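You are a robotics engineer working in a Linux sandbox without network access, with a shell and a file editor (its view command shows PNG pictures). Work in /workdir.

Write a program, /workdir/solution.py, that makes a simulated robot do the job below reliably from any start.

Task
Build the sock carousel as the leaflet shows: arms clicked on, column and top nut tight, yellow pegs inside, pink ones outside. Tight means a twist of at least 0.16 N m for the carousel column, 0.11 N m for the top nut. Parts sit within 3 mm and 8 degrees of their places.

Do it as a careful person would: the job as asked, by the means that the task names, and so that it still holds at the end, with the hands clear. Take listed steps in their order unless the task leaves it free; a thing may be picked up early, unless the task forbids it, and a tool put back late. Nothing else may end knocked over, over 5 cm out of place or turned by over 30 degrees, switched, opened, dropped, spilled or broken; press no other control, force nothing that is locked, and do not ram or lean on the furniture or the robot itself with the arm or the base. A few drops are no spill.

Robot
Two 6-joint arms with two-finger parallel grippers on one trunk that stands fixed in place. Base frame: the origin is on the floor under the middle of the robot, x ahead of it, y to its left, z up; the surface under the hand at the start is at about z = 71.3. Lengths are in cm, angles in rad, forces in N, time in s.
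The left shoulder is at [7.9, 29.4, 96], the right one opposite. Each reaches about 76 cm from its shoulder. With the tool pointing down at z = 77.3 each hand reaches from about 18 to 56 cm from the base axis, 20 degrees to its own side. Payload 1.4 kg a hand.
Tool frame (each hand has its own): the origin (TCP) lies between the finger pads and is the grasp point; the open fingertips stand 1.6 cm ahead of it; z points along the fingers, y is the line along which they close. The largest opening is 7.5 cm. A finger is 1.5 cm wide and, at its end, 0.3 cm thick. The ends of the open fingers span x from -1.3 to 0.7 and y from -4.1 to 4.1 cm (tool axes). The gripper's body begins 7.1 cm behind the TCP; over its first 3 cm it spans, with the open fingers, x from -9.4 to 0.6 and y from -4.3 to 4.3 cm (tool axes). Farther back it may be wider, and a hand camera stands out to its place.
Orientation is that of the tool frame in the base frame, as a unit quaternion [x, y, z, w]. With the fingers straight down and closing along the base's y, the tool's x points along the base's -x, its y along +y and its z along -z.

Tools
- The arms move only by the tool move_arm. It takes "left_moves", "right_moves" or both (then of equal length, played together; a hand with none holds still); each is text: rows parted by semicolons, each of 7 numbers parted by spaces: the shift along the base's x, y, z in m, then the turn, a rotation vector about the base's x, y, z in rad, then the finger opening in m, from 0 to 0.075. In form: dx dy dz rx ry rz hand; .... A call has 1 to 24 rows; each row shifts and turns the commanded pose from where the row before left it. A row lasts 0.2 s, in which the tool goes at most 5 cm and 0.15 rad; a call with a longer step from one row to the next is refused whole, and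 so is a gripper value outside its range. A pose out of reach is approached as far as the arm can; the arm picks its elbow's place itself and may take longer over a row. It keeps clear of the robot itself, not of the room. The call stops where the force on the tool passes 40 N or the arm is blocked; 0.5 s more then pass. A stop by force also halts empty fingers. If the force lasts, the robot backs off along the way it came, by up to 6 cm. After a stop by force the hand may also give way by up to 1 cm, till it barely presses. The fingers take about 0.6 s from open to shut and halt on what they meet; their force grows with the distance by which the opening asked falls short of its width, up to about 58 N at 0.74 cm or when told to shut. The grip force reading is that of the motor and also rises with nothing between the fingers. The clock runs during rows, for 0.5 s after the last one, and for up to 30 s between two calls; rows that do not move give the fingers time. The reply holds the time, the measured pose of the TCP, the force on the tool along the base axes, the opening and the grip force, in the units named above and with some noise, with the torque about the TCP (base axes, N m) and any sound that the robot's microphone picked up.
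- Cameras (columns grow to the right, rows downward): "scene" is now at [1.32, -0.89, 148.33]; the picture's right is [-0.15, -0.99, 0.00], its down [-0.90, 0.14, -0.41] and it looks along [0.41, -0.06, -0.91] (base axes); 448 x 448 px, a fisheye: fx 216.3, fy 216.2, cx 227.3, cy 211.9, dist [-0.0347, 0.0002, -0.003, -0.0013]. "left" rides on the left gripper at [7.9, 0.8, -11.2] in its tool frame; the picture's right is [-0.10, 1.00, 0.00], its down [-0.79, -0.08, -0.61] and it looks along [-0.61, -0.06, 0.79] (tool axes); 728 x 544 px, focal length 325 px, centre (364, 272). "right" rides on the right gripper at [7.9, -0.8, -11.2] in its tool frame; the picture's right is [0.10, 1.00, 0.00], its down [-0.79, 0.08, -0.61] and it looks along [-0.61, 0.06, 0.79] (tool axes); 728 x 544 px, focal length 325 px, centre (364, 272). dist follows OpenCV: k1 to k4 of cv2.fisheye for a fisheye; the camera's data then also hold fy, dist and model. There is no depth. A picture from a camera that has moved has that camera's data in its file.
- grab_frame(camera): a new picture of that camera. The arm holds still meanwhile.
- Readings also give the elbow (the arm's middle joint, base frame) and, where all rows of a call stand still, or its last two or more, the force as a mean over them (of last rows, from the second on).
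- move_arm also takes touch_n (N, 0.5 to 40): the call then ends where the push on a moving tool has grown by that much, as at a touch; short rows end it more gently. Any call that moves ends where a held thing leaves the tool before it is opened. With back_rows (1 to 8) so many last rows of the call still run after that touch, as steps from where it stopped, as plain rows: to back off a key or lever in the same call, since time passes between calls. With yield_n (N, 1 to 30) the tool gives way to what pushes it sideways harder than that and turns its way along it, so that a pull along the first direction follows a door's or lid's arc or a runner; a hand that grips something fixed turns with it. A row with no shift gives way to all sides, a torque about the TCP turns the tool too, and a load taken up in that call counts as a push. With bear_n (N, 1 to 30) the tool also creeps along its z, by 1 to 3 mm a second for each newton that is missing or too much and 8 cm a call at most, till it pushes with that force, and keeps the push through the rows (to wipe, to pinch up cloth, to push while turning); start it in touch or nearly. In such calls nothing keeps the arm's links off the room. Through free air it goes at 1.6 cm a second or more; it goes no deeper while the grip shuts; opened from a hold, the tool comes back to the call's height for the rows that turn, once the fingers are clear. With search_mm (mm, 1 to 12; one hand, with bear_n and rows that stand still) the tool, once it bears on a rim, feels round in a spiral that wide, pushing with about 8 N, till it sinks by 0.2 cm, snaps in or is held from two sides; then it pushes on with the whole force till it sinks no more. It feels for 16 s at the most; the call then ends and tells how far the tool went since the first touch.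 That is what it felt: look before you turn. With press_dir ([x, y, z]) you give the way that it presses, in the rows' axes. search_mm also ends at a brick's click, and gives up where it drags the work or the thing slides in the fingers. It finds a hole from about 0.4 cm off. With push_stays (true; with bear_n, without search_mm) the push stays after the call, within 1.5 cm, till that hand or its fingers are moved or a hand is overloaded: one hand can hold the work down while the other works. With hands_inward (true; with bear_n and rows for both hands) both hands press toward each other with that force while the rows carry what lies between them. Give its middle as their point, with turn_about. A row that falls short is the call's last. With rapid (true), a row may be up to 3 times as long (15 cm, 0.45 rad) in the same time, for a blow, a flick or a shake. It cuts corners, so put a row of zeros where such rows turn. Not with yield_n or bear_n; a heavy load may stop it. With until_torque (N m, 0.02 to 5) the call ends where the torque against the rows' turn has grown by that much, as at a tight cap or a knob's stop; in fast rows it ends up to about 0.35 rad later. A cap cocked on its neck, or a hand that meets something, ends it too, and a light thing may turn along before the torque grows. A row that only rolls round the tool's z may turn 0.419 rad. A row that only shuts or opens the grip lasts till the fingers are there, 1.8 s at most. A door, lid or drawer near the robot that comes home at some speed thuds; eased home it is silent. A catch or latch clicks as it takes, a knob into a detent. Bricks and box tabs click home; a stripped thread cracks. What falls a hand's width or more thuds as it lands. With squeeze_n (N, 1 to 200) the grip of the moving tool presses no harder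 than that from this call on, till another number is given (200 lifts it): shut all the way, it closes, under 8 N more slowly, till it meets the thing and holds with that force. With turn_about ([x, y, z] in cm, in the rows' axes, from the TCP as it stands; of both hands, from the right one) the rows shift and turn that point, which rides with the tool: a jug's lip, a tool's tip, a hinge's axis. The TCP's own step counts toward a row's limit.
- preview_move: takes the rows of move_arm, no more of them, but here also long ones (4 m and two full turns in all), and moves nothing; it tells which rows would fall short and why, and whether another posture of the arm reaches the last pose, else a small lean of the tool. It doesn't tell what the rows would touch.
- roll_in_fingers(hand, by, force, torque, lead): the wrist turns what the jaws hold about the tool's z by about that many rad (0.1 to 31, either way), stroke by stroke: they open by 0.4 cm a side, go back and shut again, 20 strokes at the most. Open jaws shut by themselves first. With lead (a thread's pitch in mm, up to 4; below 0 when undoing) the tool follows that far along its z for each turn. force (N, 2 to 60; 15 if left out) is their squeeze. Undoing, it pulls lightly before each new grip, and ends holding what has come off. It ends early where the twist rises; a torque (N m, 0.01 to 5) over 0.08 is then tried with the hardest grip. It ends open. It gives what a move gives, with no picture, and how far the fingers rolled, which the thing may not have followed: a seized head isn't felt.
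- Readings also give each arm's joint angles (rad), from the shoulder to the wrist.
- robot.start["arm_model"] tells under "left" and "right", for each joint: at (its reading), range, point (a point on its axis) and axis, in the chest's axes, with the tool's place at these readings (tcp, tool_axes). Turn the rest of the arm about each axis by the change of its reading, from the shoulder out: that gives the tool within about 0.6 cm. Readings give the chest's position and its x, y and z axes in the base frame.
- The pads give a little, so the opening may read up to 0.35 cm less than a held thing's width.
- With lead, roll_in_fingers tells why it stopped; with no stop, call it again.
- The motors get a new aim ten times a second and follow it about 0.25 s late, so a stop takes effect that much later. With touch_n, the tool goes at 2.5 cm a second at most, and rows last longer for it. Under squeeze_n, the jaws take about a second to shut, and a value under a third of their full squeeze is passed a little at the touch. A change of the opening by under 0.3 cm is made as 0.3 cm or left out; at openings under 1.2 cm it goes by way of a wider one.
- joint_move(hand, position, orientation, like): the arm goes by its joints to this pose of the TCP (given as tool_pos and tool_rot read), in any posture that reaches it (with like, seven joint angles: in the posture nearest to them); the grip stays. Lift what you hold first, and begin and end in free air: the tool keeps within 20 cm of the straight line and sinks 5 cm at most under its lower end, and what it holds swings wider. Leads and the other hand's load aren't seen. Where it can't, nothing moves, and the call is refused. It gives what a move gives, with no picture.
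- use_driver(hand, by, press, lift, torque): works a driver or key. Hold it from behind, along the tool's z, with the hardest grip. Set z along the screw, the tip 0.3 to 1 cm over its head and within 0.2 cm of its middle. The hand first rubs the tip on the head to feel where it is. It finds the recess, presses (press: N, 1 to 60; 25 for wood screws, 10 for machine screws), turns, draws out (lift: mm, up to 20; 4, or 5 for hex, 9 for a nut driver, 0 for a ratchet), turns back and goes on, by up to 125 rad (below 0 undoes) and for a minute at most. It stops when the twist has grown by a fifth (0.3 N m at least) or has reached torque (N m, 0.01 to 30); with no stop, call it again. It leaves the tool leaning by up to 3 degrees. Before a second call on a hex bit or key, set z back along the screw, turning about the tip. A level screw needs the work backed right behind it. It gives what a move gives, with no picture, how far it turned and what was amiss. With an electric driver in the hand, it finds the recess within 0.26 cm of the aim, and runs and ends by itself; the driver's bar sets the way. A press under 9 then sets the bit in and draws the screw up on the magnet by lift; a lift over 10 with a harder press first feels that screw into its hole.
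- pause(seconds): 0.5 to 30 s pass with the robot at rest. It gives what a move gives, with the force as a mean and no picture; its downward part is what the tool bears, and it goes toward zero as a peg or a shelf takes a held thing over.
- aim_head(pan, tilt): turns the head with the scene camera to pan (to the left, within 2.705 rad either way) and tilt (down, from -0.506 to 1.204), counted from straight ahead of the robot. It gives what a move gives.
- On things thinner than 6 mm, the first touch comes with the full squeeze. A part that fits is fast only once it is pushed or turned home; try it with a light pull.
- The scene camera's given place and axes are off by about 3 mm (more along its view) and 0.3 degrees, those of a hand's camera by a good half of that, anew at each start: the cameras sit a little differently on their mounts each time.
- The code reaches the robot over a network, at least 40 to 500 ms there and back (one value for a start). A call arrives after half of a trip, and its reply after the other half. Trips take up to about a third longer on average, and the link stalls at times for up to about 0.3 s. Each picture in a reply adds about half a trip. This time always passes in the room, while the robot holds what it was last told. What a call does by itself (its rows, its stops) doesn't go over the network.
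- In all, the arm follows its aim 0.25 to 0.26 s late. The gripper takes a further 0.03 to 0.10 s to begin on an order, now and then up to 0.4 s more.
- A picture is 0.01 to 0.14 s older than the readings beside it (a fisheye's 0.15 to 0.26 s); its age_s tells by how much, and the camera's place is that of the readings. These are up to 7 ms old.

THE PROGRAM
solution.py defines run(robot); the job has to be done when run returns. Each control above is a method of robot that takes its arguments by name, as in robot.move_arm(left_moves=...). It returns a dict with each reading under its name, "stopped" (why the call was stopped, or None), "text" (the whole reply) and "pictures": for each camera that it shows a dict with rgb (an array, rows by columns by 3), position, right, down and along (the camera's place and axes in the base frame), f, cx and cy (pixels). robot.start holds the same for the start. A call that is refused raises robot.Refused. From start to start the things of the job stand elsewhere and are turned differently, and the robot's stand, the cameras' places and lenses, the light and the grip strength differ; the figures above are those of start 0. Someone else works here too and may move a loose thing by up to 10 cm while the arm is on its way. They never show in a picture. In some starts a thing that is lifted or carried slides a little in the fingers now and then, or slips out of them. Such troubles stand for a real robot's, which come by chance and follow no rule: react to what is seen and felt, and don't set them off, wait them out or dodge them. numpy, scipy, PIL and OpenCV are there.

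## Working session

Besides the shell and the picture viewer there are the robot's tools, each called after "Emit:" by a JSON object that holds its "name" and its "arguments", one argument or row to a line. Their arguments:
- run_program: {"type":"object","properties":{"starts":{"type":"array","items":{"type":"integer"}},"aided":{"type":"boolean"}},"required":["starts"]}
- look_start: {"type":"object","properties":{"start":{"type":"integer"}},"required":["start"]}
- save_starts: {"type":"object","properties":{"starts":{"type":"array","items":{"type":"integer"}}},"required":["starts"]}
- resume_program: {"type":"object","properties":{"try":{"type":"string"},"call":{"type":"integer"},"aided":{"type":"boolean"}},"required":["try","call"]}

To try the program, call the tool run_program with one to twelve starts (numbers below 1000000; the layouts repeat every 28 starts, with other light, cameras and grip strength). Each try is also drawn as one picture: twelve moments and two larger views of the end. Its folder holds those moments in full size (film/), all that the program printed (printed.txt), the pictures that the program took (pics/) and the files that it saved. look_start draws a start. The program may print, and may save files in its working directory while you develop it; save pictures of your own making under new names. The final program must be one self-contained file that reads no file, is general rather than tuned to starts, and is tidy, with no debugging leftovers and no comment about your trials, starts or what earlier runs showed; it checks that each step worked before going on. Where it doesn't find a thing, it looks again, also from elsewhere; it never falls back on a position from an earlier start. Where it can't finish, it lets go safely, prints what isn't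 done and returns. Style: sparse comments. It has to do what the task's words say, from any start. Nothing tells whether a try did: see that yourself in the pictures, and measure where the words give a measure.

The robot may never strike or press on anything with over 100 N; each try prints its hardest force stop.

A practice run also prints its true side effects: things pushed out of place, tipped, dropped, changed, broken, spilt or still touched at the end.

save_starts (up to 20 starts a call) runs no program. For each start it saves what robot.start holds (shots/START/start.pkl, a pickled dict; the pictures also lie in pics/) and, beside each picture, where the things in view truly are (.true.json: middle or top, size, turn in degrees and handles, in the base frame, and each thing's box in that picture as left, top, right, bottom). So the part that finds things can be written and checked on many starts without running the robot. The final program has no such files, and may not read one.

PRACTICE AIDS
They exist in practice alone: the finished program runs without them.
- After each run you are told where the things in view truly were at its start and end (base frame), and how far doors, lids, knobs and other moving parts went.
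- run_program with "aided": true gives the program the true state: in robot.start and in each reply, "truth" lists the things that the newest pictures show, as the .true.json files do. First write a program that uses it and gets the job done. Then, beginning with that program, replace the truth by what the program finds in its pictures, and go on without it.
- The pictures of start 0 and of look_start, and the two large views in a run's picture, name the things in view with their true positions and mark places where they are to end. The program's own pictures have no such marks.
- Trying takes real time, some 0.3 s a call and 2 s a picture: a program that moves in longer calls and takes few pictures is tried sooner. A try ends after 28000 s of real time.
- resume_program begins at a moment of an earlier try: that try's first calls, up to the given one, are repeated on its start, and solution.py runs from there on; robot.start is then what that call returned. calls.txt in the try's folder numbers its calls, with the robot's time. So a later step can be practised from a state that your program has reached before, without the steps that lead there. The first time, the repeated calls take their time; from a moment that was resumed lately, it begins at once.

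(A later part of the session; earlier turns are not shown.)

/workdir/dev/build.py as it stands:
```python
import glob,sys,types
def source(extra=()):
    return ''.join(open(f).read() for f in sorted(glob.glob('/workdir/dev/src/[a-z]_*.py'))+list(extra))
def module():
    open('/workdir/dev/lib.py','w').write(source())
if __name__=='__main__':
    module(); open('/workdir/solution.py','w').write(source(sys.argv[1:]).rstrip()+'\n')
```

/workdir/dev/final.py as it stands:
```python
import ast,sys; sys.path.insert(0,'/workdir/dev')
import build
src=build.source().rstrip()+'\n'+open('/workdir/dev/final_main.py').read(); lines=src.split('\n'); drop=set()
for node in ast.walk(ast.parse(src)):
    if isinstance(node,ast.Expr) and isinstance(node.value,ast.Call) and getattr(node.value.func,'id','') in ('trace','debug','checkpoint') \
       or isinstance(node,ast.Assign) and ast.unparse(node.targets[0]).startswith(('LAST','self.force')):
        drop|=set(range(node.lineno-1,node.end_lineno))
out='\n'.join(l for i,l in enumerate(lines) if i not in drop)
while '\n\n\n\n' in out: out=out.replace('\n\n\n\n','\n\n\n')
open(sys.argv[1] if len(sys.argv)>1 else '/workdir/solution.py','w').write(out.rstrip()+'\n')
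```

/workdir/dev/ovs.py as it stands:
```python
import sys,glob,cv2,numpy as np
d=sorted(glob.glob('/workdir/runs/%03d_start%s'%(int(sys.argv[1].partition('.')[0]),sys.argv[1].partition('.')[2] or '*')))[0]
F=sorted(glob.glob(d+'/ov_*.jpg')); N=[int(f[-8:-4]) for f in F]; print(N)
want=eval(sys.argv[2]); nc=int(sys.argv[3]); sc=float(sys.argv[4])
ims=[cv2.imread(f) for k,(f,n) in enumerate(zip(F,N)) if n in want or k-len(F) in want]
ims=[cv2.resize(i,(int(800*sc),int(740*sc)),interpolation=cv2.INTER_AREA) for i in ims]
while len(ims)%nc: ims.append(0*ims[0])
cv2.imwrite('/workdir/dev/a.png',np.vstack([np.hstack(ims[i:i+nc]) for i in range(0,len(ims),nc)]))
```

```bash
cd /workdir && awk -F'[][]' '$2>=398 && $2<=500' runs/084_start119/trace.txt | grep -v "   land\|opening\|miss" | sed 's/SKEW.*ERR/ERR/' | cut -c1-170 | head -60; python3 dev/ovs.py 84.119 "range(410,440)" 4 0.5 >/dev/null
```

```text
   [398] met 0.90/39 0.97/435 dz -0.02 spun [-0.01  0.    0.07] [ 0.   0.3 34.1] [(-56.0, 0)] 
[398] inspect arm 1 0.02 met 0.99 159.00 colour 0.98 0.80
[398] unseen 0
[398] move arm 4.14 left [0.] [0.] [1.8] 2 [43.77 -5.45 74.49]
[400] confirm arm 0.99 108.00 0.99 1.00 [ 0.55 -0.06  0.1   0.   -0.   -0.01] [-0.01  0.01  0.02]
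[403] confirm arm 0.99 132.00 0.99 1.00 [ 0.13 -0.   -0.04 -0.    0.   -0.  ] [ 0.02 -0.02 -0.04]
[409]    held 0.96 46.00 [-4.36 -0.02  1.5 ]
   [409] met 0.74/87 0.96/510 dz 0.18 spun [-0.1   0.07  0.11] [-0.7  0.2 34.3] [(-56.0, 0)] ERR arm lean 0 along -0.17 prior -0.20 lat 0.18
[415]    held 0.94 46.00 [-4.36 -0.01  1.5 ]
   [415] met 0.80/97 0.94/513 dz 0.23 spun [-0.08  0.1   0.07] [-0.6  0.  34.4] [(-56.0, 0)] ERR arm lean 0 along -0.15 prior -0.18 lat 0.05
[421]    held 0.94 47.00 [-4.36 -0.01  1.5 ]
   [421] met 0.88/102 0.97/516 dz 0.27 spun [-0.03  0.02  0.06] [-0.1  0.2 34.4] [(-56.0, 0)] ERR arm lean 0 along -0.15 prior -0.16 lat 0.01
[422] dip -0.08 [-2.2  1.4  4.9] [([31.7, 6.6, 87.5], -148.0, 2, 86.9)]
   [423] met 0.91/101 0.95/519 dz 0.16 spun [-0.03  0.01  0.  ] [-0.2  0.3 34.4] [(-56.0, 0)] ERR arm lean 0 along -0.21 prior -0.23 lat 0.06
[423] sunk -0.28 [0.02 0.01 0.04] [0.01 0.06 0.28]
[425]    held 0.91 46.00 [-4.36 -0.01  1.49]
   [425] met 0.88/98 0.97/514 dz 0.29 spun [-0.02  0.02  0.06] [-0.2  0.4 34.4] [(-56.0, 0)] ERR arm lean 0 along -0.17 prior -0.18 lat 0.04
[430]    held 0.91 47.00 [-4.36 -0.01  1.51]
   [430] met 0.85/98 0.97/506 dz 0.21 spun [-0.02  0.03  0.04] [-0.2  0.2 34.4] [(-56.0, 0)] ERR arm lean 0 along -0.19 prior -0.21 lat 0.05
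[435]    held 0.90 47.00 [-4.36 -0.01  1.51]
   [435] met 0.87/101 0.96/511 dz 0.24 spun [-0.04  0.02  0.04] [-0.2  0.2 34.3] [(-56.0, 0)] ERR arm lean 0 along -0.22 prior -0.25 lat 0.04
[440]    held 0.91 47.00 [-4.36 -0.01  1.51]
   [440] met 0.83/101 0.95/509 dz 0.24 spun [-0.05  0.01  0.04] [-0.2  0.1 34.4] [(-56.0, 0)] ERR arm lean 0 along -0.21 prior -0.25 lat 0.03
[441] dip 0.11 [-3.7  2.2  5.1] [([31.8, 6.7, 87.5], -149.0, 2, 86.9)]
   [442] met 0.87/103 0.93/514 dz 0.15 spun [-0.04  0.02  0.01] [-0.2  0.2 34.4] [(-56.0, 0)] ERR arm lean 0 along -0.15 prior -0.18 lat 0.05
[442] sunk -0.27 [0.18 0.08 0.28] [0.11 0.13 0.27]
[444]    held 0.90 47.00 [-4.36 -0.01  1.5 ]
   [444] met 0.90/98 0.96/514 dz 0.30 spun [-0.03  0.01  0.05] [-0.2  0.3 34.5] [(-56.0, 0)] ERR arm lean 0 along -0.14 prior -0.16 lat 0.08
[449]    held 0.90 47.00 [-4.36 -0.    1.5 ]
   [449] met 0.91/99 0.95/514 dz 0.27 spun [-0.02  0.01  0.03] [-0.1  0.2 34.5] [(-56.0, 0)] ERR arm lean 0 along -0.14 prior -0.16 lat 0.07
[454]    held 0.91 48.00 [-4.37 -0.    1.51]
   [454] met 0.86/101 0.95/510 dz 0.27 spun [-0.03  0.01  0.04] [-0.2  0.1 34.5] [(-56.0, 0)] ERR arm lean 0 along -0.11 prior -0.14 lat 0.01
[456]    slip 0.87 0.86 0.77 0.76 [-0. -0. -0.  0. -0.  0.]
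[456]    held 0.87 48.00 [-4.36 -0.    1.5 ]
   [456] met 0.92/100 0.97/511 dz 0.28 spun [-0.02  0.01  0.06] [-0.1  0.1 34.5] [(-56.0, 0)] ERR arm lean 0 along -0.12 prior -0.15 lat 0.03
[457] dip 0.17 [-4.2  2.2  3.9] [([32.0, 6.5, 87.5], -147.0, 1, 86.9)]
   [458] met 0.91/101 0.97/515 dz 0.20 spun [-0.02  0.02 -0.01] [-0.2  0.1 34.4] [(-56.0, 0)] ERR arm lean 0 along -0.15 prior -0.17 lat 0.08
[458] sunk -0.27 [0.2  0.08 0.3 ] [0.21 0.11 0.27]
[460]    held 0.96 48.00 [-4.36  0.    1.5 ]
   [460] met 0.92/95 0.97/509 dz 0.28 spun [-0.    0.03  0.05] [-0.2  0.1 34.5] [(-56.0, 0)] ERR arm lean 0 along -0.20 prior -0.22 lat 0.05
[464]    held 0.89 47.00 [-4.37 -0.    1.48]
   [464] met 0.94/101 0.96/515 dz 0.25 spun [-0.03  0.01  0.05] [-0.1 -0.1 34.5] [(-56.0, 0)] ERR arm lean 0 along -0.22 prior -0.23 lat 0.07
[466]    held 0.93 48.00 [-4.36  0.    1.51]
   [466] met 0.95/100 0.97/515 dz 0.26 spun [-0.02  0.01  0.04] [-0.2  0.2 34.5] [(-56.0, 0)] ERR arm lean 0 along -0.16 prior -0.19 lat 0.09
[467] dip 0.04 [-3.   2.   3.8] [([31.9, 6.5, 87.5], -147.0, 2, 86.9)]
   [468] met 0.92/102 0.97/516 dz 0.20 spun [-0.02  0.01 -0.  ] [-0.1  0.2 34.5] [(-56.0, 0)] ERR arm lean 0 along -0.21 prior -0.24 lat 0.06
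[468] sunk -0.27 [0.13 0.03 0.22] [0.13 0.04 0.27]
[470]    held 0.96 47.00 [-4.36  0.    1.5 ]
   [470] met 0.92/100 0.97/512 dz 0.30 spun [-0.01  0.01  0.05] [-0.1  0.1 34.6] [(-56.0, 0)] ERR arm lean 0 along -0.23 prior -0.25 lat 0.04
[474]    held 0.90 48.00 [-4.36  0.    1.48]
   [474] met 0.94/101 0.97/517 dz 0.24 spun [-0.02  0.01  0.05] [-0.1  0.  34.5] [(-56.0, 0)] ERR arm lean 0 along -0.23 prior -0.23 lat 0.08
[479]    slip 0.86 0.84 0.74 0.76 [-0.  0.  0.  0.  0.  0.]
[479]    held 0.86 48.00 [-4.36  0.    1.5 ]
   [479] met 0.88/100 0.97/517 dz 0.25 spun [-0.01  0.02  0.03] [-0.2  0.2 34.5] [(-56.0, 0)] ERR arm lean 0 along -0.22 prior -0.24 lat 0.08
[480] dip -0.14 [-3.5  3.5  6.2] [([31.7, 6.4, 87.5], -148.0, 2, 86.8)]
   [481] met 0.89/101 0.95/525 dz 0.14 spun [-0.    0.01 -0.  ] [-0.   0.1 34.5] [(-56.0, 0)] ERR arm lean 0 along -0.22 prior -0.24 lat 0.04
[481] sunk -0.22 [-0.05 -0.03 -0.05] [-0.05 -0.05  0.22]
[483]    held 0.90 48.00 [-4.37  0.01  1.49]
   [483] met 0.86/101 0.96/517 dz 0.27 spun [-0.02  0.02  0.05] [-0.2  0.1 34.6] [(-56.0, 0)] ERR arm lean 0 along -0.22 prior -0.23 lat 0.05
[485]    slip 0.85 0.89 0.76 0.77 [-0.01 -0.01  0.02  0.    0.    0.  ]
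```

View /workdir/dev/a.png

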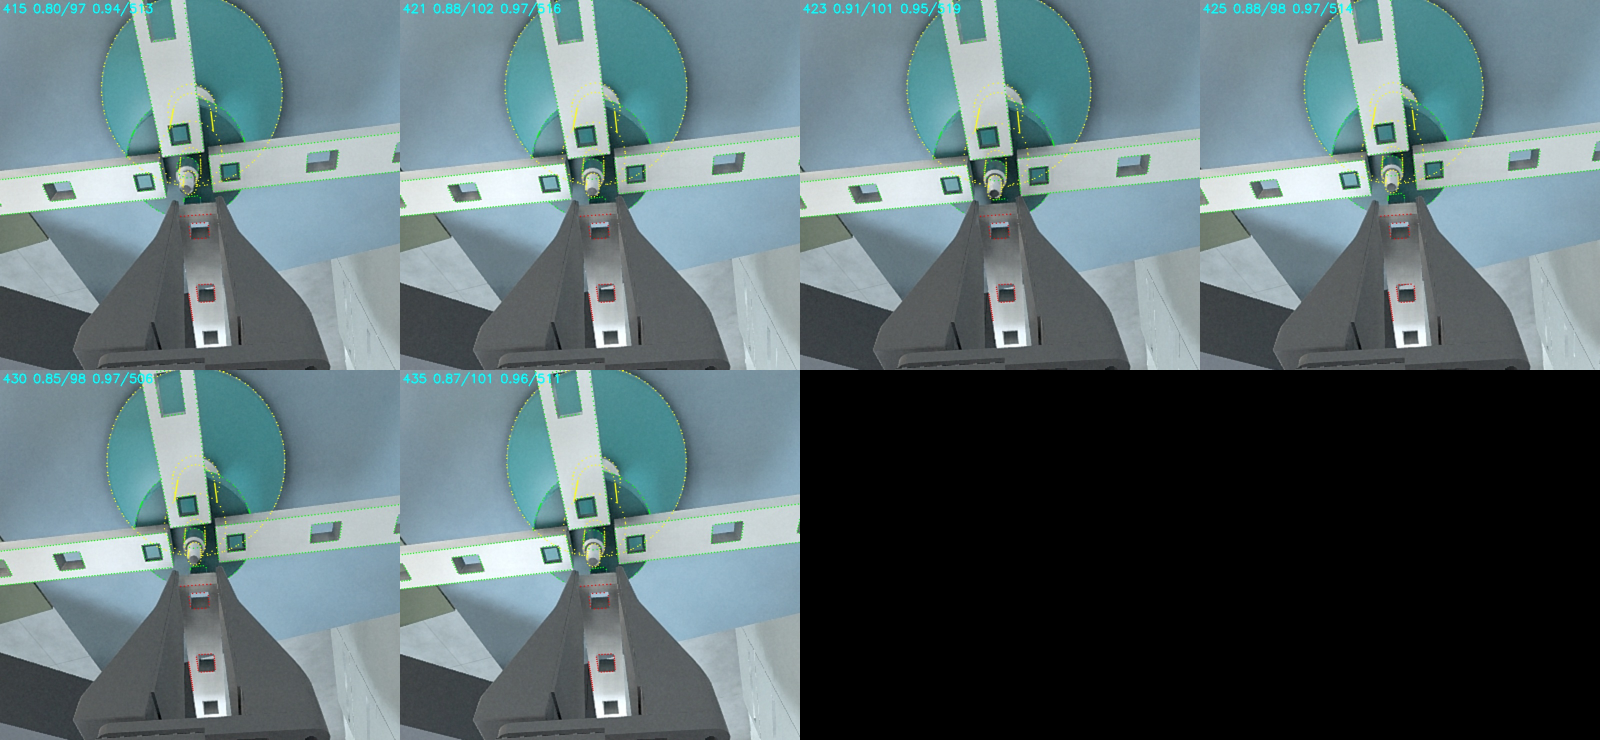

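```bash
cd /workdir && diff -rq dev/src dev/src084; python3 dev/final.py && python3 dev/lint.py solution.py; wc solution.py; head -40 solution.py; tail -30 solution.py
```

```text
unused top ['run']
lines 3012 max 120 over 120: 0 over 130: 0
  3011  18565 157117 solution.py
"""Builds the sock carousel: column, hub, four arms, top nut, yellow pegs inside, pink pegs outside.

Lengths are in cm and angles in rad. A pose is a 4 x 4 matrix in the base frame.
"""
import copy
from contextlib import suppress
from dataclasses import dataclass, field, replace
from functools import reduce
from itertools import islice, product

import cv2
import numpy as np
from scipy.spatial.transform import Rotation

PI = np.pi
X, Y, Z = np.eye(3)
TABLE = 74.0


# ---------------------------------------------------------------- geometry

def spin(vector):
    vector = np.asarray(vector, float)
    return Rotation.from_rotvec(vector.reshape(-1, 3)).as_matrix().reshape(vector.shape[:-1] + (3, 3))


def angles(matrix):
    return Rotation.from_matrix(matrix.reshape(-1, 3, 3)).as_rotvec().reshape(matrix.shape[:-1])


def pose(at=(0, 0, 0), turn=(0, 0, 0)):
    out = np.zeros(np.broadcast_shapes(np.shape(at), np.shape(turn))[:-1] + (4, 4))
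    out[..., :3, :3], out[..., :3, 3], out[..., 3, 3] = spin(turn), at, 1
    return out


def about(axis, angle):
    return pose(turn=np.multiply.outer(angle, axis))


                    options.append((cost - 0.5 * steps, steps, hand, index, grip))
        cost, steps, hand, index, grip = min(options, key=lambda option: option[0])
        if not np.isfinite(cost) or steps < 3:
            raise Trouble('no hand can turn the hub')
        self.travel(hand, hand.joints_for(shifted(carousel.slot(ARM, index) @ grip, 4 * Z)), 3.5)
        tool = self.aim_at(hand, ARM, index, 0.2) @ grip
        hand.settle(shifted(tool, 2.5 * Z), 0.3, 2)
        hand.slide(tool)
        angle *= (steps - 1) / 12
        joints = hand.joints_for(carousel.turned(np.linspace(0, angle, int(abs(angle) / 0.1) + 2)) @ tool)
        hand.follow(joints[np.cumprod(hand.leeway(joints) > -0.02) > 0])
        carousel.spun = about(Z, angle) @ carousel.spun
        hand.lift(4)
        self.aim_at(hand, ARM, index, 0.4)

    def aim_at(self, hand, kind, index, turn):
        picture = hand.look()
        slot = self.carousel.sight(picture, kind, index, turn)
        return slot


def run(robot):
    builder = None
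    try:
        builder = Builder(robot)
        builder.build()
    except (Trouble, ValueError, robot.Refused) as trouble:
        print('Stopped: %s. Not done: %s.' % (trouble, builder.give_up() if builder else 'everything'))
    else:
        print('Not seen to sit home: %s.' % ', '.join(builder.unseen) if builder.unseen else 'The carousel is built.')
```

Emit:
{"name": "run_program", "arguments": {
  "starts": [120,121,122,123,124,125,126,127,128,129,130,131]
}}

```text
start 120: the program ran to its end; ended at 1397 s after 855 calls; force stops 0; side effects: none; picture: runs/085_start120/film.png
truly, at the start (base frame, cm): weighted carousel foot middle [41.0, -8.5, 75.8], turned -105.0 degrees; carousel hub middle [54.4, -37.5, 75.1], turned 36.0 degrees; carousel arm middle [36.8, -55.8, 74.5], turned -95.0 degrees; carousel arm middle [34.6, -30.2, 74.5], turned 87.0 degrees; carousel arm middle [40.1, -33.4, 74.5], turned -76.0 degrees; carousel arm middle [44.9, -30.0, 74.5], turned -92.0 degrees; yellow sock peg middle [31.2, -58.0, 76.6], turned 165.0 degrees; yellow sock peg middle [32.1, -22.3, 76.6], turned 131.0 degrees; yellow sock peg middle [51.2, -21.3, 76.6], turned -145.0 degrees; yellow sock peg middle [55.7, -54.8, 76.6], turned 125.0 degrees; pink sock peg middle [55.3, -30.0, 76.6], turned -100.0 degrees; pink sock peg middle [29.5, -27.9, 76.6], turned 163.0 degrees; pink sock peg middle [28.2, -35.2, 76.6], turned 62.0 degrees; pink sock peg middle [47.0, -20.4, 76.6], turned 174.0 degrees; carousel column middle [56.0, -20.0, 75.6], turned -90.0 degrees; top nut middle [44.6, -55.0, 75.0], turned -51.0 degrees
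truly, at the end (base frame, cm): weighted carousel foot middle [41.0, -8.5, 75.8], turned -105.0 degrees; carousel hub middle [41.0, -8.5, 85.8], turned -170.0 degrees; carousel arm middle [35.1, -9.7, 86.4], turned -169.0 degrees; carousel arm middle [39.8, -2.7, 86.4], turned 102.0 degrees; carousel arm middle [42.1, -14.4, 86.4], turned -79.0 degrees; carousel arm middle [46.9, -7.5, 86.4], turned 11.0 degrees; yellow sock peg middle [46.8, -7.5, 85.6], turned 10.0 degrees; yellow sock peg middle [42.1, -14.4, 85.6], turned -79.0 degrees; yellow sock peg middle [39.8, -2.7, 85.6], turned -78.0 degrees; yellow sock peg middle [35.1, -9.7, 85.6], turned 10.0 degrees; pink sock peg middle [39.0, 0.9, 85.6], turned -78.0 degrees; pink sock peg middle [50.5, -6.8, 85.6], turned 10.0 degrees; pink sock peg middle [42.8, -18.0, 85.6], turned 101.0 degrees; pink sock peg middle [31.5, -10.4, 85.6], turned 10.0 degrees; carousel column middle [41.0, -8.5, 82.1], turned 139.0 degrees; top nut middle [41.0, -8.5, 88.0], turned 35.0 degrees
Trying again: the pink peg is not where it was
The carousel is built.

start 121: the program ran to its end; ended at 1505 s after 853 calls; force stops 0; side effects: none; picture: runs/085_start121/film.png
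truly, at the start (base frame, cm): weighted carousel foot middle [38.4, 6.6, 75.8], turned -110.0 degrees; carousel hub middle [47.4, -26.9, 75.1], turned -98.0 degrees; carousel arm middle [23.8, -11.9, 74.5], turned -73.0 degrees; carousel arm middle [29.3, -12.9, 74.5], turned -93.0 degrees; carousel arm middle [35.2, -17.5, 74.5], turned -100.0 degrees; carousel arm middle [39.9, -15.0, 74.5], turned -92.0 degrees; yellow sock peg middle [49.3, -38.6, 76.6], turned -94.0 degrees; yellow sock peg middle [34.9, -37.9, 76.6], turned -95.0 degrees; yellow sock peg middle [25.4, -19.9, 76.6], turned 44.0 degrees; yellow sock peg middle [23.4, 8.4, 76.6], turned -92.0 degrees; pink sock peg middle [25.8, 1.7, 76.6], turned -21.0 degrees; pink sock peg middle [31.8, -43.0, 76.6], turned -9.0 degrees; pink sock peg middle [32.8, -4.8, 76.6], turned 124.0 degrees; pink sock peg middle [41.5, -39.0, 76.6], turned 180.0 degrees; carousel column middle [48.6, -7.7, 75.6], turned -127.0 degrees; top nut middle [59.0, -40.3, 75.0], turned 29.0 degrees
truly, at the end (base frame, cm): weighted carousel foot middle [38.4, 6.6, 75.8], turned -110.0 degrees; carousel hub middle [38.4, 6.7, 85.8], turned 74.0 degrees; carousel arm middle [32.7, 8.4, 86.4], turned 162.0 degrees; carousel arm middle [44.1, 5.0, 86.4], turned -16.0 degrees; carousel arm middle [36.6, 0.9, 86.4], turned -108.0 degrees; carousel arm middle [40.1, 12.4, 86.4], turned 73.0 degrees; yellow sock peg middle [32.7, 8.4, 85.6], turned -18.0 degrees; yellow sock peg middle [36.6, 0.9, 85.6], turned -108.0 degrees; yellow sock peg middle [44.1, 5.0, 85.6], turned -16.0 degrees; yellow sock peg middle [40.1, 12.3, 85.6], turned -108.0 degrees; pink sock peg middle [47.7, 4.0, 85.6], turned -15.0 degrees; pink sock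 peg middle [35.5, -2.5, 85.6], turned 71.0 degrees; pink sock peg middle [41.1, 15.9, 85.6], turned -107.0 degrees; pink sock peg middle [29.2, 9.5, 85.6], turned 161.0 degrees; carousel column middle [38.4, 6.6, 82.1], turned -110.0 degrees; top nut middle [38.4, 6.6, 88.0], turned 87.0 degrees
Trying again: the hub is not where it was
Trying again: the yellow peg is not where it was
The carousel is built.

start 122: the program ran to its end; ended at 1439 s after 956 calls; force stops 0; side effects: none; picture: runs/085_start122/film.png
truly, at the start (base frame, cm): weighted carousel foot middle [39.4, 8.0, 75.8], turned -93.0 degrees; carousel hub middle [46.6, -19.7, 75.1], turned 74.0 degrees; carousel arm middle [28.4, 4.2, 74.5], turned -100.0 degrees; carousel arm middle [20.4, -10.3, 74.5], turned -92.0 degrees; carousel arm middle [28.3, -14.2, 74.5], turned -179.0 degrees; carousel arm middle [39.0, -18.5, 74.5], turned -90.0 degrees; yellow sock peg middle [44.8, -33.7, 76.6], turned -51.0 degrees; yellow sock peg middle [24.9, -19.9, 76.6], turned 56.0 degrees; yellow sock peg middle [49.7, -35.2, 76.6], turned -15.0 degrees; yellow sock peg middle [34.3, -2.8, 76.6], turned -39.0 degrees; pink sock peg middle [33.8, -37.3, 76.6], turned 131.0 degrees; pink sock peg middle [24.7, -5.7, 76.6], turned -107.0 degrees; pink sock peg middle [41.3, -8.4, 76.6], turned 63.0 degrees; carousel column middle [48.1, -7.4, 75.6], turned 98.0 degrees; top nut middle [60.6, -38.9, 75.0], turned 106.0 degrees; peg block middle [32.5, -29.5, 75.2], turned -90.0 degrees
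truly, at the end (base frame, cm): weighted carousel foot middle [39.3, 8.0, 75.8], turned -93.0 degrees; carousel hub middle [39.3, 7.9, 85.8], turned -71.0 degrees; carousel arm middle [45.0, 9.9, 86.4], turned 20.0 degrees; carousel arm middle [33.6, 6.1, 86.4], turned -163.0 degrees; carousel arm middle [41.2, 2.2, 86.4], turned -73.0 degrees; carousel arm middle [37.4, 13.6, 86.4], turned 109.0 degrees; yellow sock peg middle [37.4, 13.5, 85.6], turned -71.0 degrees; yellow sock peg middle [41.1, 2.3, 85.6], turned -72.0 degrees; yellow sock peg middle [33.7, 6.1, 85.6], turned -163.0 degrees; yellow sock peg middle [44.9, 9.9, 85.6], turned -161.0 degrees; pink sock peg middle [30.1, 5.0, 85.6], turned 18.0 degrees; pink sock peg middle [42.2, -1.2, 85.6], turned -73.0 degrees; pink sock peg middle [36.2, 17.0, 85.6], turned 110.0 degrees; pink sock peg middle [48.4, 11.1, 85.6], turned -160.0 degrees; carousel column middle [39.3, 8.0, 82.1], turned -154.0 degrees; top nut middle [39.3, 8.0, 88.0], turned 157.0 degrees
Trying again: the yellow peg is not where it was
Trying again: the pink peg is not where it was
The carousel is built.

start 123: the program ran to its end; ended at 1538 s after 940 calls; force stops 0; side effects: none; picture: runs/085_start123/film.png
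truly, at the start (base frame, cm): weighted carousel foot middle [26.4, 16.9, 75.8], turned -35.0 degrees; carousel hub middle [70.5, -4.0, 75.1], turned -40.0 degrees; carousel arm middle [25.4, -1.4, 74.5], turned -43.0 degrees; carousel arm middle [33.6, 1.6, 74.5], turned -31.0 degrees; carousel arm middle [44.6, 6.6, 74.5], turned -47.0 degrees; carousel arm middle [38.8, 23.6, 74.5], turned -33.0 degrees; yellow sock peg middle [40.7, -2.7, 76.6], turned 0.0 degrees; yellow sock peg middle [46.0, -22.4, 76.6], turned 103.0 degrees; yellow sock peg middle [55.0, -11.3, 76.6], turned 58.0 degrees; pink sock peg middle [48.8, -18.0, 76.6], turned 118.0 degrees; pink sock peg middle [61.5, -1.0, 76.6], turned -108.0 degrees; pink sock peg middle [39.1, 14.1, 76.6], turned 63.0 degrees; pink sock peg middle [55.3, -16.2, 76.6], turned 44.0 degrees; carousel column middle [49.6, 14.6, 75.6], turned -11.0 degrees; top nut middle [57.2, 2.9, 75.0], turned -121.0 degrees; sock middle [38.7, -56.7, 71.8], its own corners (two of the hem, then the upper outer ends) [[56.5, -49.3, 72.2], [35.9, -48.2, 71.5], [23.4, -69.5, 71.6], [30.7, -72.9, 71.7]], the middle of its top edge [42.7, -53.3, 71.5], 100% lying open
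truly, at the end (base frame, cm): weighted carousel foot middle [28.3, 17.3, 75.8], turned -34.0 degrees; carousel arm middle [23.9, 21.4, 86.4], turned 137.0 degrees; carousel arm middle [24.1, 13.1, 86.4], turned -135.0 degrees; carousel arm middle [32.5, 21.7, 86.4], turned 46.0 degrees; carousel arm middle [32.7, 13.3, 86.4], turned -42.0 degrees; yellow sock peg middle [23.9, 21.4, 85.6], turned 137.0 degrees; yellow sock peg middle [32.6, 13.3, 85.6], turned -42.0 degrees; yellow sock peg middle [32.4, 21.6, 85.6], turned -135.0 degrees; pink sock peg middle [21.2, 23.9, 85.6], turned -43.0 degrees; pink sock peg middle [35.0, 24.3, 85.6], turned -134.0 degrees; pink sock peg middle [35.4, 10.8, 85.6], turned 137.0 degrees; top nut middle [28.3, 17.3, 88.0], turned -114.0 degrees; thumb nut middle [15.2, 48.4, 74.7], turned 135.0 degrees; spacer sleeve middle [19.8, 53.0, 76.3], turned -45.0 degrees; crank grip middle [17.0, 37.5, 75.7], turned 135.0 degrees; thumb nut middle [19.3, 44.3, 74.7], turned 135.0 degrees
Trying again: the arm is not where it was
Trying again: no free way for the right arm
Trying again: no free way for the right arm
Trying again: the yellow peg is not where it was
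The carousel is built.

start 124: the program ran to its end; ended at 1463 s after 904 calls; force stops 0; side effects: none; picture: runs/085_start124/film.png
truly, at the start (base frame, cm): weighted carousel foot middle [31.2, 19.4, 75.8], turned -52.0 degrees; carousel hub middle [56.7, 4.2, 75.1], turned -25.0 degrees; carousel arm middle [34.8, -3.0, 74.5], turned -32.0 degrees; carousel arm middle [61.6, -22.4, 74.5], turned 156.0 degrees; carousel arm middle [40.6, 2.2, 74.5], turned -38.0 degrees; carousel arm middle [46.5, 2.2, 74.5], turned -44.0 degrees; yellow sock peg middle [61.5, -11.7, 76.6], turned -99.0 degrees; yellow sock peg middle [48.9, -5.6, 76.6], turned -93.0 degrees; yellow sock peg middle [71.9, 3.7, 76.6], turned -62.0 degrees; yellow sock peg middle [44.1, -5.0, 76.6], turned -125.0 degrees; pink sock peg middle [22.8, 4.0, 76.6], turned 27.0 degrees; pink sock peg middle [48.6, 8.4, 76.6], turned -110.0 degrees; pink sock peg middle [45.9, 13.8, 76.6], turned 20.0 degrees; pink sock peg middle [24.9, 8.7, 76.6], turned -132.0 degrees; carousel column middle [51.1, 12.7, 79.9], turned 133.0 degrees; top nut middle [64.4, -2.6, 75.0], turned 66.0 degrees
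truly, at the end (base frame, cm): weighted carousel foot middle [31.1, 19.2, 75.8], turned -55.0 degrees; carousel hub middle [31.1, 19.1, 85.8], turned 28.0 degrees; carousel arm middle [28.3, 24.4, 86.4], turned 117.0 degrees; carousel arm middle [25.7, 16.4, 86.4], turned -153.0 degrees; carousel arm middle [36.4, 21.9, 86.4], turned 27.0 degrees; carousel arm middle [33.9, 13.9, 86.4], turned -60.0 degrees; yellow sock peg middle [36.4, 21.9, 85.6], turned -154.0 degrees; yellow sock peg middle [34.0, 13.9, 85.6], turned -60.0 degrees; yellow sock peg middle [28.3, 24.4, 85.6], turned 118.0 degrees; yellow sock peg middle [25.8, 16.4, 85.6], turned -153.0 degrees; pink sock peg middle [39.6, 23.6, 85.6], turned 27.0 degrees; pink sock peg middle [26.6, 27.7, 85.6], turned -59.0 degrees; pink sock peg middle [22.5, 14.8, 85.6], turned 26.0 degrees; pink sock peg middle [35.8, 10.7, 85.6], turned 119.0 degrees; carousel column middle [31.1, 19.2, 82.1], turned 62.0 degrees; top nut middle [31.1, 19.2, 88.0], turned 98.0 degrees
Trying again: the yellow peg is not where it was
The carousel is built.

start 125: the program ran to its end; ended at 1411 s after 976 calls; force stops 0; side effects: none; picture: runs/085_start125/film.png
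truly, at the start (base frame, cm): weighted carousel foot middle [28.0, 23.6, 75.8], turned -50.0 degrees; carousel hub middle [52.8, 8.1, 75.1], turned -39.0 degrees; carousel arm middle [27.5, 6.3, 74.5], turned -39.0 degrees; carousel arm middle [60.9, -11.0, 74.5], turned 12.0 degrees; carousel arm middle [38.9, 0.2, 74.5], turned -43.0 degrees; carousel arm middle [42.0, 7.1, 74.5], turned -44.0 degrees; yellow sock peg middle [47.9, -21.2, 76.6], turned -40.0 degrees; yellow sock peg middle [40.7, -19.1, 76.6], turned 25.0 degrees; yellow sock peg middle [33.2, 12.2, 76.6], turned 35.0 degrees; pink sock peg middle [33.7, 5.9, 76.6], turned -164.0 degrees; pink sock peg middle [26.6, -3.1, 76.6], turned -32.0 degrees; pink sock peg middle [71.2, 4.2, 76.6], turned 65.0 degrees; carousel column middle [42.7, 16.1, 75.6], turned 107.0 degrees; top nut middle [64.5, -1.9, 75.0], turned -46.0 degrees; carousel leaflet middle [54.7, 28.7, 87.3], turned -43.0 degrees; peg block middle [47.4, -8.5, 75.2], turned -45.0 degrees
truly, at the end (base frame, cm): weighted carousel foot middle [28.0, 23.7, 75.8], turned -49.0 degrees; carousel hub middle [28.0, 23.6, 85.8], turned -56.0 degrees; carousel arm middle [24.6, 28.6, 86.4], turned 125.0 degrees; carousel arm middle [32.9, 27.0, 86.4], turned 35.0 degrees; carousel arm middle [23.0, 20.3, 86.4], turned -146.0 degrees; carousel arm middle [31.3, 18.7, 86.4], turned -56.0 degrees; yellow sock peg middle [32.9, 27.0, 85.6], turned 36.0 degrees; yellow sock peg middle [24.6, 28.5, 85.6], turned -55.0 degrees; yellow sock peg middle [23.1, 20.3, 85.6], turned 33.0 degrees; yellow sock peg middle [31.3, 18.7, 85.6], turned -56.0 degrees; pink sock peg middle [33.3, 15.6, 85.6], turned 124.0 degrees; pink sock peg middle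 [19.9, 18.2, 85.6], turned -147.0 degrees; pink sock peg middle [22.5, 31.5, 85.6], turned 124.0 degrees; pink sock peg middle [35.9, 29.1, 85.6], turned 40.0 degrees; carousel column middle [28.0, 23.7, 82.1], turned -173.0 degrees; top nut middle [28.0, 23.7, 88.0], turned -31.0 degrees
The carousel is built.

start 126: the program ran to its end; ended at 1662 s after 1005 calls; force stops 0; side effects: none; picture: runs/085_start126/film.png
truly, at the start (base frame, cm): weighted carousel foot middle [46.6, 6.4, 75.8], turned -81.0 degrees; carousel hub middle [58.1, -21.3, 75.1], turned 166.0 degrees; carousel arm middle [35.7, -16.8, 74.5], turned -92.0 degrees; carousel arm middle [40.9, -15.4, 74.5], turned -99.0 degrees; carousel arm middle [45.4, -17.0, 74.5], turned -86.0 degrees; carousel arm middle [49.7, -16.5, 74.5], turned -82.0 degrees; yellow sock peg middle [55.5, -46.3, 76.6], turned 5.0 degrees; yellow sock peg middle [41.2, -42.5, 76.6], turned 136.0 degrees; yellow sock peg middle [33.1, -7.9, 76.6], turned -19.0 degrees; yellow sock peg middle [31.7, -16.7, 76.6], turned 178.0 degrees; pink sock peg middle [54.5, -29.5, 76.6], turned 105.0 degrees; pink sock peg middle [64.4, -42.4, 76.6], turned 50.0 degrees; pink sock peg middle [32.3, -1.7, 76.6], turned 60.0 degrees; pink sock peg middle [39.8, -7.3, 76.6], turned -169.0 degrees; carousel column middle [55.4, -7.4, 75.6], turned 8.0 degrees; top nut middle [73.6, -38.1, 75.0], turned 130.0 degrees
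truly, at the end (base frame, cm): weighted carousel foot middle [46.6, 6.4, 75.8], turned -81.0 degrees; carousel hub middle [46.6, 6.4, 85.8], turned 135.0 degrees; carousel arm middle [50.9, 2.2, 86.4], turned -45.0 degrees; carousel arm middle [50.8, 10.8, 86.4], turned 47.0 degrees; carousel arm middle [42.4, 10.7, 86.4], turned 135.0 degrees; carousel arm middle [42.5, 2.2, 86.4], turned -134.0 degrees; yellow sock peg middle [42.5, 2.2, 85.6], turned -134.0 degrees; yellow sock peg middle [50.7, 10.7, 85.6], turned 46.0 degrees; yellow sock peg middle [50.8, 2.3, 85.6], turned 135.0 degrees; yellow sock peg middle [42.4, 10.7, 85.6], turned 135.0 degrees; pink sock peg middle [53.5, -0.4, 85.6], turned -45.0 degrees; pink sock peg middle [39.9, -0.4, 85.6], turned 46.0 degrees; pink sock peg middle [39.8, 13.3, 85.6], turned -45.0 degrees; pink sock peg middle [53.3, 13.4, 85.6], turned 47.0 degrees; carousel column middle [46.6, 6.4, 82.1], turned 162.0 degrees; top nut middle [46.6, 6.4, 88.0], turned 161.0 degrees
Trying again: the arm does not come square
Trying again: there is nothing to turn
Trying again: the pink peg is not where it was
The carousel is built.

start 127: the program ran to its end; ended at 1240 s after 844 calls; force stops 0; side effects: none; picture: runs/085_start127/film.png
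truly, at the start (base frame, cm): weighted carousel foot middle [35.2, 22.9, 75.8], turned -81.0 degrees; carousel hub middle [60.0, 6.7, 75.1], turned -46.0 degrees; carousel arm middle [41.5, -8.6, 74.5], turned -107.0 degrees; carousel arm middle [36.4, 4.2, 74.5], turned 127.0 degrees; carousel arm middle [47.4, 0.7, 74.5], turned 130.0 degrees; carousel arm middle [49.4, 7.0, 74.5], turned -47.0 degrees; yellow sock peg middle [47.4, 15.5, 76.6], turned -94.0 degrees; yellow sock peg middle [57.0, 15.4, 76.6], turned 11.0 degrees; yellow sock peg middle [62.1, -11.2, 76.6], turned 179.0 degrees; yellow sock peg middle [54.7, 11.1, 76.6], turned -52.0 degrees; pink sock peg middle [61.2, -20.8, 76.6], turned 35.0 degrees; pink sock peg middle [54.9, -22.9, 76.6], turned -23.0 degrees; pink sock peg middle [50.7, -19.8, 76.6], turned 146.0 degrees; pink sock peg middle [29.2, 3.7, 76.6], turned -154.0 degrees; carousel column middle [71.0, -7.6, 75.6], turned 81.0 degrees; top nut middle [65.4, 1.0, 75.0], turned 125.0 degrees
truly, at the end (base frame, cm): weighted carousel foot middle [35.2, 22.9, 75.8], turned -82.0 degrees; carousel hub middle [35.2, 22.9, 85.8], turned 132.0 degrees; carousel arm middle [39.6, 26.9, 86.4], turned 42.0 degrees; carousel arm middle [39.2, 18.4, 86.4], turned -48.0 degrees; carousel arm middle [30.7, 19.0, 86.4], turned -139.0 degrees; carousel arm middle [31.3, 27.5, 86.4], turned 130.0 degrees; yellow sock peg middle [39.2, 18.5, 85.6], turned 133.0 degrees; yellow sock peg middle [39.6, 26.9, 85.6], turned 44.0 degrees; yellow sock peg middle [31.3, 27.4, 85.6], turned 130.0 degrees; yellow sock peg middle [30.7, 19.0, 85.6], turned -140.0 degrees; pink sock peg middle [28.9, 30.3, 85.6], turned 130.0 degrees; pink sock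 peg middle [41.6, 15.7, 85.6], turned 132.0 degrees; pink sock peg middle [27.9, 16.6, 85.6], turned -140.0 degrees; pink sock peg middle [42.4, 29.4, 85.6], turned 42.0 degrees; carousel column middle [35.2, 22.9, 82.1], turned -140.0 degrees; top nut middle [35.2, 22.9, 88.0], turned 121.0 degrees
Trying again: the yellow peg is not where it was
The carousel is built.

start 128: the program ran to its end; ended at 1583 s after 984 calls; force stops 1, the hardest at 136 N; side effects: none; picture: runs/085_start128/film.png
truly, at the start (base frame, cm): weighted carousel foot middle [34.1, 19.3, 75.8], turned -40.0 degrees; carousel hub middle [66.0, -17.7, 75.1], turned 162.0 degrees; carousel arm middle [29.0, -6.2, 74.5], turned 125.0 degrees; carousel arm middle [43.3, -3.0, 74.5], turned 165.0 degrees; carousel arm middle [60.2, 0.8, 74.5], turned 26.0 degrees; carousel arm middle [44.0, 5.2, 74.5], turned -51.0 degrees; yellow sock peg middle [59.9, -13.6, 76.6], turned 132.0 degrees; yellow sock peg middle [39.7, -8.8, 76.6], turned -60.0 degrees; yellow sock peg middle [49.9, 10.7, 76.6], turned -27.0 degrees; yellow sock peg middle [53.5, 13.4, 76.6], turned -44.0 degrees; pink sock peg middle [35.6, -3.6, 76.6], turned 68.0 degrees; pink sock peg middle [35.0, 3.2, 76.6], turned 143.0 degrees; pink sock peg middle [66.0, -1.0, 76.6], turned 70.0 degrees; pink sock peg middle [44.2, 14.8, 76.6], turned -118.0 degrees; carousel column middle [23.0, 6.6, 75.6], turned 139.0 degrees; top nut middle [73.9, -7.9, 75.0], turned -27.0 degrees
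truly, at the end (base frame, cm): weighted carousel foot middle [28.9, 17.2, 75.8], turned -55.0 degrees; carousel hub middle [28.9, 17.2, 85.8], turned -133.0 degrees; carousel arm middle [24.8, 12.8, 86.4], turned -133.0 degrees; carousel arm middle [24.6, 21.4, 86.4], turned 135.0 degrees; carousel arm middle [33.2, 13.1, 86.4], turned -43.0 degrees; carousel arm middle [33.0, 21.5, 86.4], turned 47.0 degrees; yellow sock peg middle [33.0, 21.5, 85.6], turned -132.0 degrees; yellow sock peg middle [33.2, 13.1, 85.6], turned -43.0 degrees; yellow sock peg middle [24.7, 21.4, 85.6], turned -45.0 degrees; yellow sock peg middle [24.8, 12.8, 85.6], turned -133.0 degrees; pink sock peg middle [35.9, 10.5, 85.6], turned 137.0 degrees; pink sock peg middle [22.0, 24.0, 85.6], turned 134.0 degrees; pink sock peg middle [35.5, 24.2, 85.7], turned 48.0 degrees; pink sock peg middle [22.3, 10.1, 85.6], turned 47.0 degrees; carousel column middle [28.9, 17.2, 82.2], turned -113.0 degrees; top nut middle [28.9, 17.2, 88.0], turned -11.0 degrees
Trying again: the yellow peg is not where it was
The carousel is built.

start 129: the program ran to its end; ended at 1262 s after 851 calls; force stops 0; side effects: none; picture: runs/085_start129/film.png
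truly, at the start (base frame, cm): weighted carousel foot middle [34.3, -4.1, 75.8], turned -78.0 degrees; carousel hub middle [26.1, -52.7, 75.1], turned -47.0 degrees; carousel arm middle [19.7, -22.3, 74.5], turned 93.0 degrees; carousel arm middle [23.9, -24.7, 74.5], turned -96.0 degrees; carousel arm middle [30.3, -20.8, 74.5], turned -79.0 degrees; yellow sock peg middle [43.0, -37.6, 76.6], turned -106.0 degrees; yellow sock peg middle [38.1, -39.3, 76.6], turned 163.0 degrees; yellow sock peg middle [21.1, -2.5, 76.6], turned 67.0 degrees; yellow sock peg middle [52.4, -51.8, 76.6], turned 14.0 degrees; pink sock peg middle [18.2, -30.5, 76.6], turned -177.0 degrees; pink sock peg middle [53.3, -47.8, 76.6], turned -28.0 degrees; pink sock peg middle [34.8, -33.4, 76.6], turned -172.0 degrees; pink sock peg middle [32.9, -50.9, 76.6], turned 12.0 degrees; carousel column middle [41.0, -19.6, 75.6], turned -36.0 degrees; top nut middle [42.5, -31.2, 75.0], turned -97.0 degrees; peg block middle [25.2, -38.3, 75.2], turned -86.0 degrees
truly, at the end (base frame, cm): weighted carousel foot middle [34.3, -4.1, 75.8], turned -78.0 degrees; carousel hub middle [34.3, -4.1, 85.8], turned -73.0 degrees; carousel arm middle [35.9, -9.9, 86.4], turned -74.0 degrees; carousel arm middle [32.7, 1.6, 86.4], turned 104.0 degrees; carousel arm middle [40.0, -2.4, 86.4], turned 16.0 degrees; carousel arm middle [28.6, -5.9, 86.4], turned -163.0 degrees; yellow sock peg middle [35.9, -9.8, 85.6], turned -75.0 degrees; yellow sock peg middle [40.0, -2.4, 85.6], turned -164.0 degrees; yellow sock peg middle [28.6, -5.9, 85.6], turned -162.0 degrees; yellow sock peg middle [32.7, 1.6, 85.6], turned 104.0 degrees; pink sock peg middle [31.8, 5.2, 85.6], turned -75.0 degrees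; pink sock peg middle [43.6, -1.4, 85.7], turned 16.0 degrees; pink sock peg middle [36.9, -13.4, 85.6], turned -75.0 degrees; pink sock peg middle [25.1, -7.0, 85.6], turned 18.0 degrees; carousel column middle [34.3, -4.1, 82.1], turned 175.0 degrees; top nut middle [34.3, -4.1, 88.0], turned -59.0 degrees
Trying again: the column is held too much askew
Trying again: no free way for the right arm
Trying again: no free way for the right arm
Trying again: no free way for the right arm
Trying again: no free way for the right arm
Trying again: the nut is not where it was
Trying again: the yellow peg is not where it was
The carousel is built.

start 130: the program ran to its end; ended at 1510 s after 911 calls; force stops 0; side effects: none; picture: runs/085_start130/film.png
truly, at the start (base frame, cm): weighted carousel foot middle [28.0, 24.0, 75.8], turned -109.0 degrees; carousel hub middle [55.3, -15.0, 75.1], turned -74.0 degrees; carousel arm middle [30.2, -4.7, 74.5], turned 0.0 degrees; carousel arm middle [33.6, 1.3, 74.5], turned -44.0 degrees; carousel arm middle [38.8, 3.6, 74.5], turned -41.0 degrees; carousel arm middle [38.7, 12.3, 74.5], turned -56.0 degrees; yellow sock peg middle [61.9, -1.9, 76.6], turned -108.0 degrees; yellow sock peg middle [35.7, -10.4, 76.6], turned 140.0 degrees; yellow sock peg middle [46.1, 2.0, 76.6], turned -149.0 degrees; yellow sock peg middle [44.3, 14.9, 76.6], turned -130.0 degrees; pink sock peg middle [24.2, 1.7, 76.6], turned 67.0 degrees; pink sock peg middle [53.9, -23.5, 76.6], turned 68.0 degrees; pink sock peg middle [33.4, 10.5, 76.6], turned -56.0 degrees; pink sock peg middle [46.4, 11.4, 76.6], turned 42.0 degrees; carousel column middle [54.0, 5.1, 75.6], turned -2.0 degrees; top nut middle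 [68.0, -4.7, 75.0], turned -13.0 degrees
truly, at the end (base frame, cm): weighted carousel foot middle [34.1, 24.8, 75.8], turned -110.0 degrees; carousel hub middle [34.1, 24.8, 85.8], turned 60.0 degrees; carousel arm middle [31.0, 19.7, 86.4], turned -122.0 degrees; carousel arm middle [37.0, 30.0, 86.4], turned 61.0 degrees; carousel arm middle [28.9, 27.8, 86.4], turned 150.0 degrees; carousel arm middle [39.2, 21.8, 86.4], turned -30.0 degrees; yellow sock peg middle [31.0, 19.7, 85.6], turned 64.0 degrees; yellow sock peg middle [28.9, 27.8, 85.6], turned -30.0 degrees; yellow sock peg middle [39.2, 21.8, 85.6], turned -29.0 degrees; yellow sock peg middle [37.0, 30.0, 85.6], turned -119.0 degrees; pink sock peg middle [25.8, 29.7, 85.6], turned -30.0 degrees; pink sock peg middle [29.0, 16.6, 85.6], turned 59.0 degrees; pink sock peg middle [42.4, 20.0, 85.6], turned 150.0 degrees; pink sock peg middle [38.8, 33.2, 85.6], turned 62.0 degrees; carousel column middle [34.1, 24.8, 82.1], turned -159.0 degrees; top nut middle [34.1, 24.8, 88.0], turned 29.0 degrees
Trying again: the carousel has been moved
Trying again: the nut is not where it was
Trying again: the nut is not where it was
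Trying again: the nut is not where it was
Trying again: the nut is not where it was
The carousel is built.

start 131: the program ran to its end; ended at 1348 s after 824 calls; force stops 0; side effects: none; picture: runs/085_start131/film.png
truly, at the start (base frame, cm): weighted carousel foot middle [37.2, 22.4, 75.8], turned -28.0 degrees; carousel hub middle [59.9, 6.8, 75.1], turned -40.0 degrees; carousel arm middle [40.7, -6.7, 74.5], turned -58.0 degrees; carousel arm middle [43.4, 0.7, 74.5], turned -47.0 degrees; carousel arm middle [51.8, 16.2, 74.5], turned -46.0 degrees; carousel arm middle [46.7, 4.9, 74.5], turned 140.0 degrees; yellow sock peg middle [65.7, 3.1, 76.6], turned -159.0 degrees; yellow sock peg middle [64.8, -18.7, 76.6], turned -14.0 degrees; yellow sock peg middle [67.5, -4.8, 76.6], turned -127.0 degrees; yellow sock peg middle [45.3, -17.2, 76.6], turned -170.0 degrees; pink sock peg middle [62.4, -15.1, 76.6], turned -146.0 degrees; pink sock peg middle [45.6, 12.2, 76.6], turned 6.0 degrees; pink sock peg middle [54.7, -19.0, 76.6], turned 97.0 degrees; pink sock peg middle [49.3, -4.4, 76.6], turned 142.0 degrees; carousel column middle [33.1, 3.1, 75.6], turned -113.0 degrees; top nut middle [73.6, -2.3, 75.0], turned -66.0 degrees
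truly, at the end (base frame, cm): weighted carousel foot middle [37.2, 22.4, 75.8], turned -28.0 degrees; carousel hub middle [37.2, 22.4, 85.8], turned 43.0 degrees; carousel arm middle [41.6, 26.5, 86.4], turned 43.0 degrees; carousel arm middle [41.4, 18.1, 86.4], turned -45.0 degrees; carousel arm middle [33.2, 26.8, 86.4], turned 133.0 degrees; carousel arm middle [32.9, 18.3, 86.4], turned -137.0 degrees; yellow sock peg middle [33.2, 26.8, 85.6], turned -46.0 degrees; yellow sock peg middle [41.6, 26.4, 85.6], turned -137.0 degrees; yellow sock peg middle [32.9, 18.4, 85.6], turned -136.0 degrees; yellow sock peg middle [41.4, 18.1, 85.6], turned -46.0 degrees; pink sock peg middle [44.3, 28.9, 85.6], turned 43.0 degrees; pink sock peg middle [44.0, 15.5, 85.6], turned 135.0 degrees; pink sock peg middle [30.2, 15.8, 85.6], turned 43.0 degrees; pink sock peg middle [30.7, 29.5, 85.6], turned -47.0 degrees; carousel column middle [37.2, 22.4, 82.1], turned -172.0 degrees; top nut middle [37.2, 22.4, 88.0], turned 65.0 degrees
Trying again: the arm is not where it was
Trying again: the yellow peg is not where it was
The carousel is built.
```

```bash
cd /workdir; ls runs/085_start128 runs/085_start128/film | head -40; grep -n -i -E "stop|force" runs/085_start128/calls.txt | cut -c1-260 | head -20; head -3 runs/085_start128/calls.txt | cut -c1-300
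```

```text
runs/085_start128:
calls.txt
film
film.png
pics
printed.txt
solution.py

runs/085_start128/film:
00_0s.png
01_38s.png
02_121s.png
03_186s.png
04_299s.png
05_508s.png
06_612s.png
07_837s.png
08_992s.png
09_1141s.png
10_1454s.png
11_1583s.png
1 0.8 s joint_move
2 5.0 s move_arm
3 5.9 s joint_move
```

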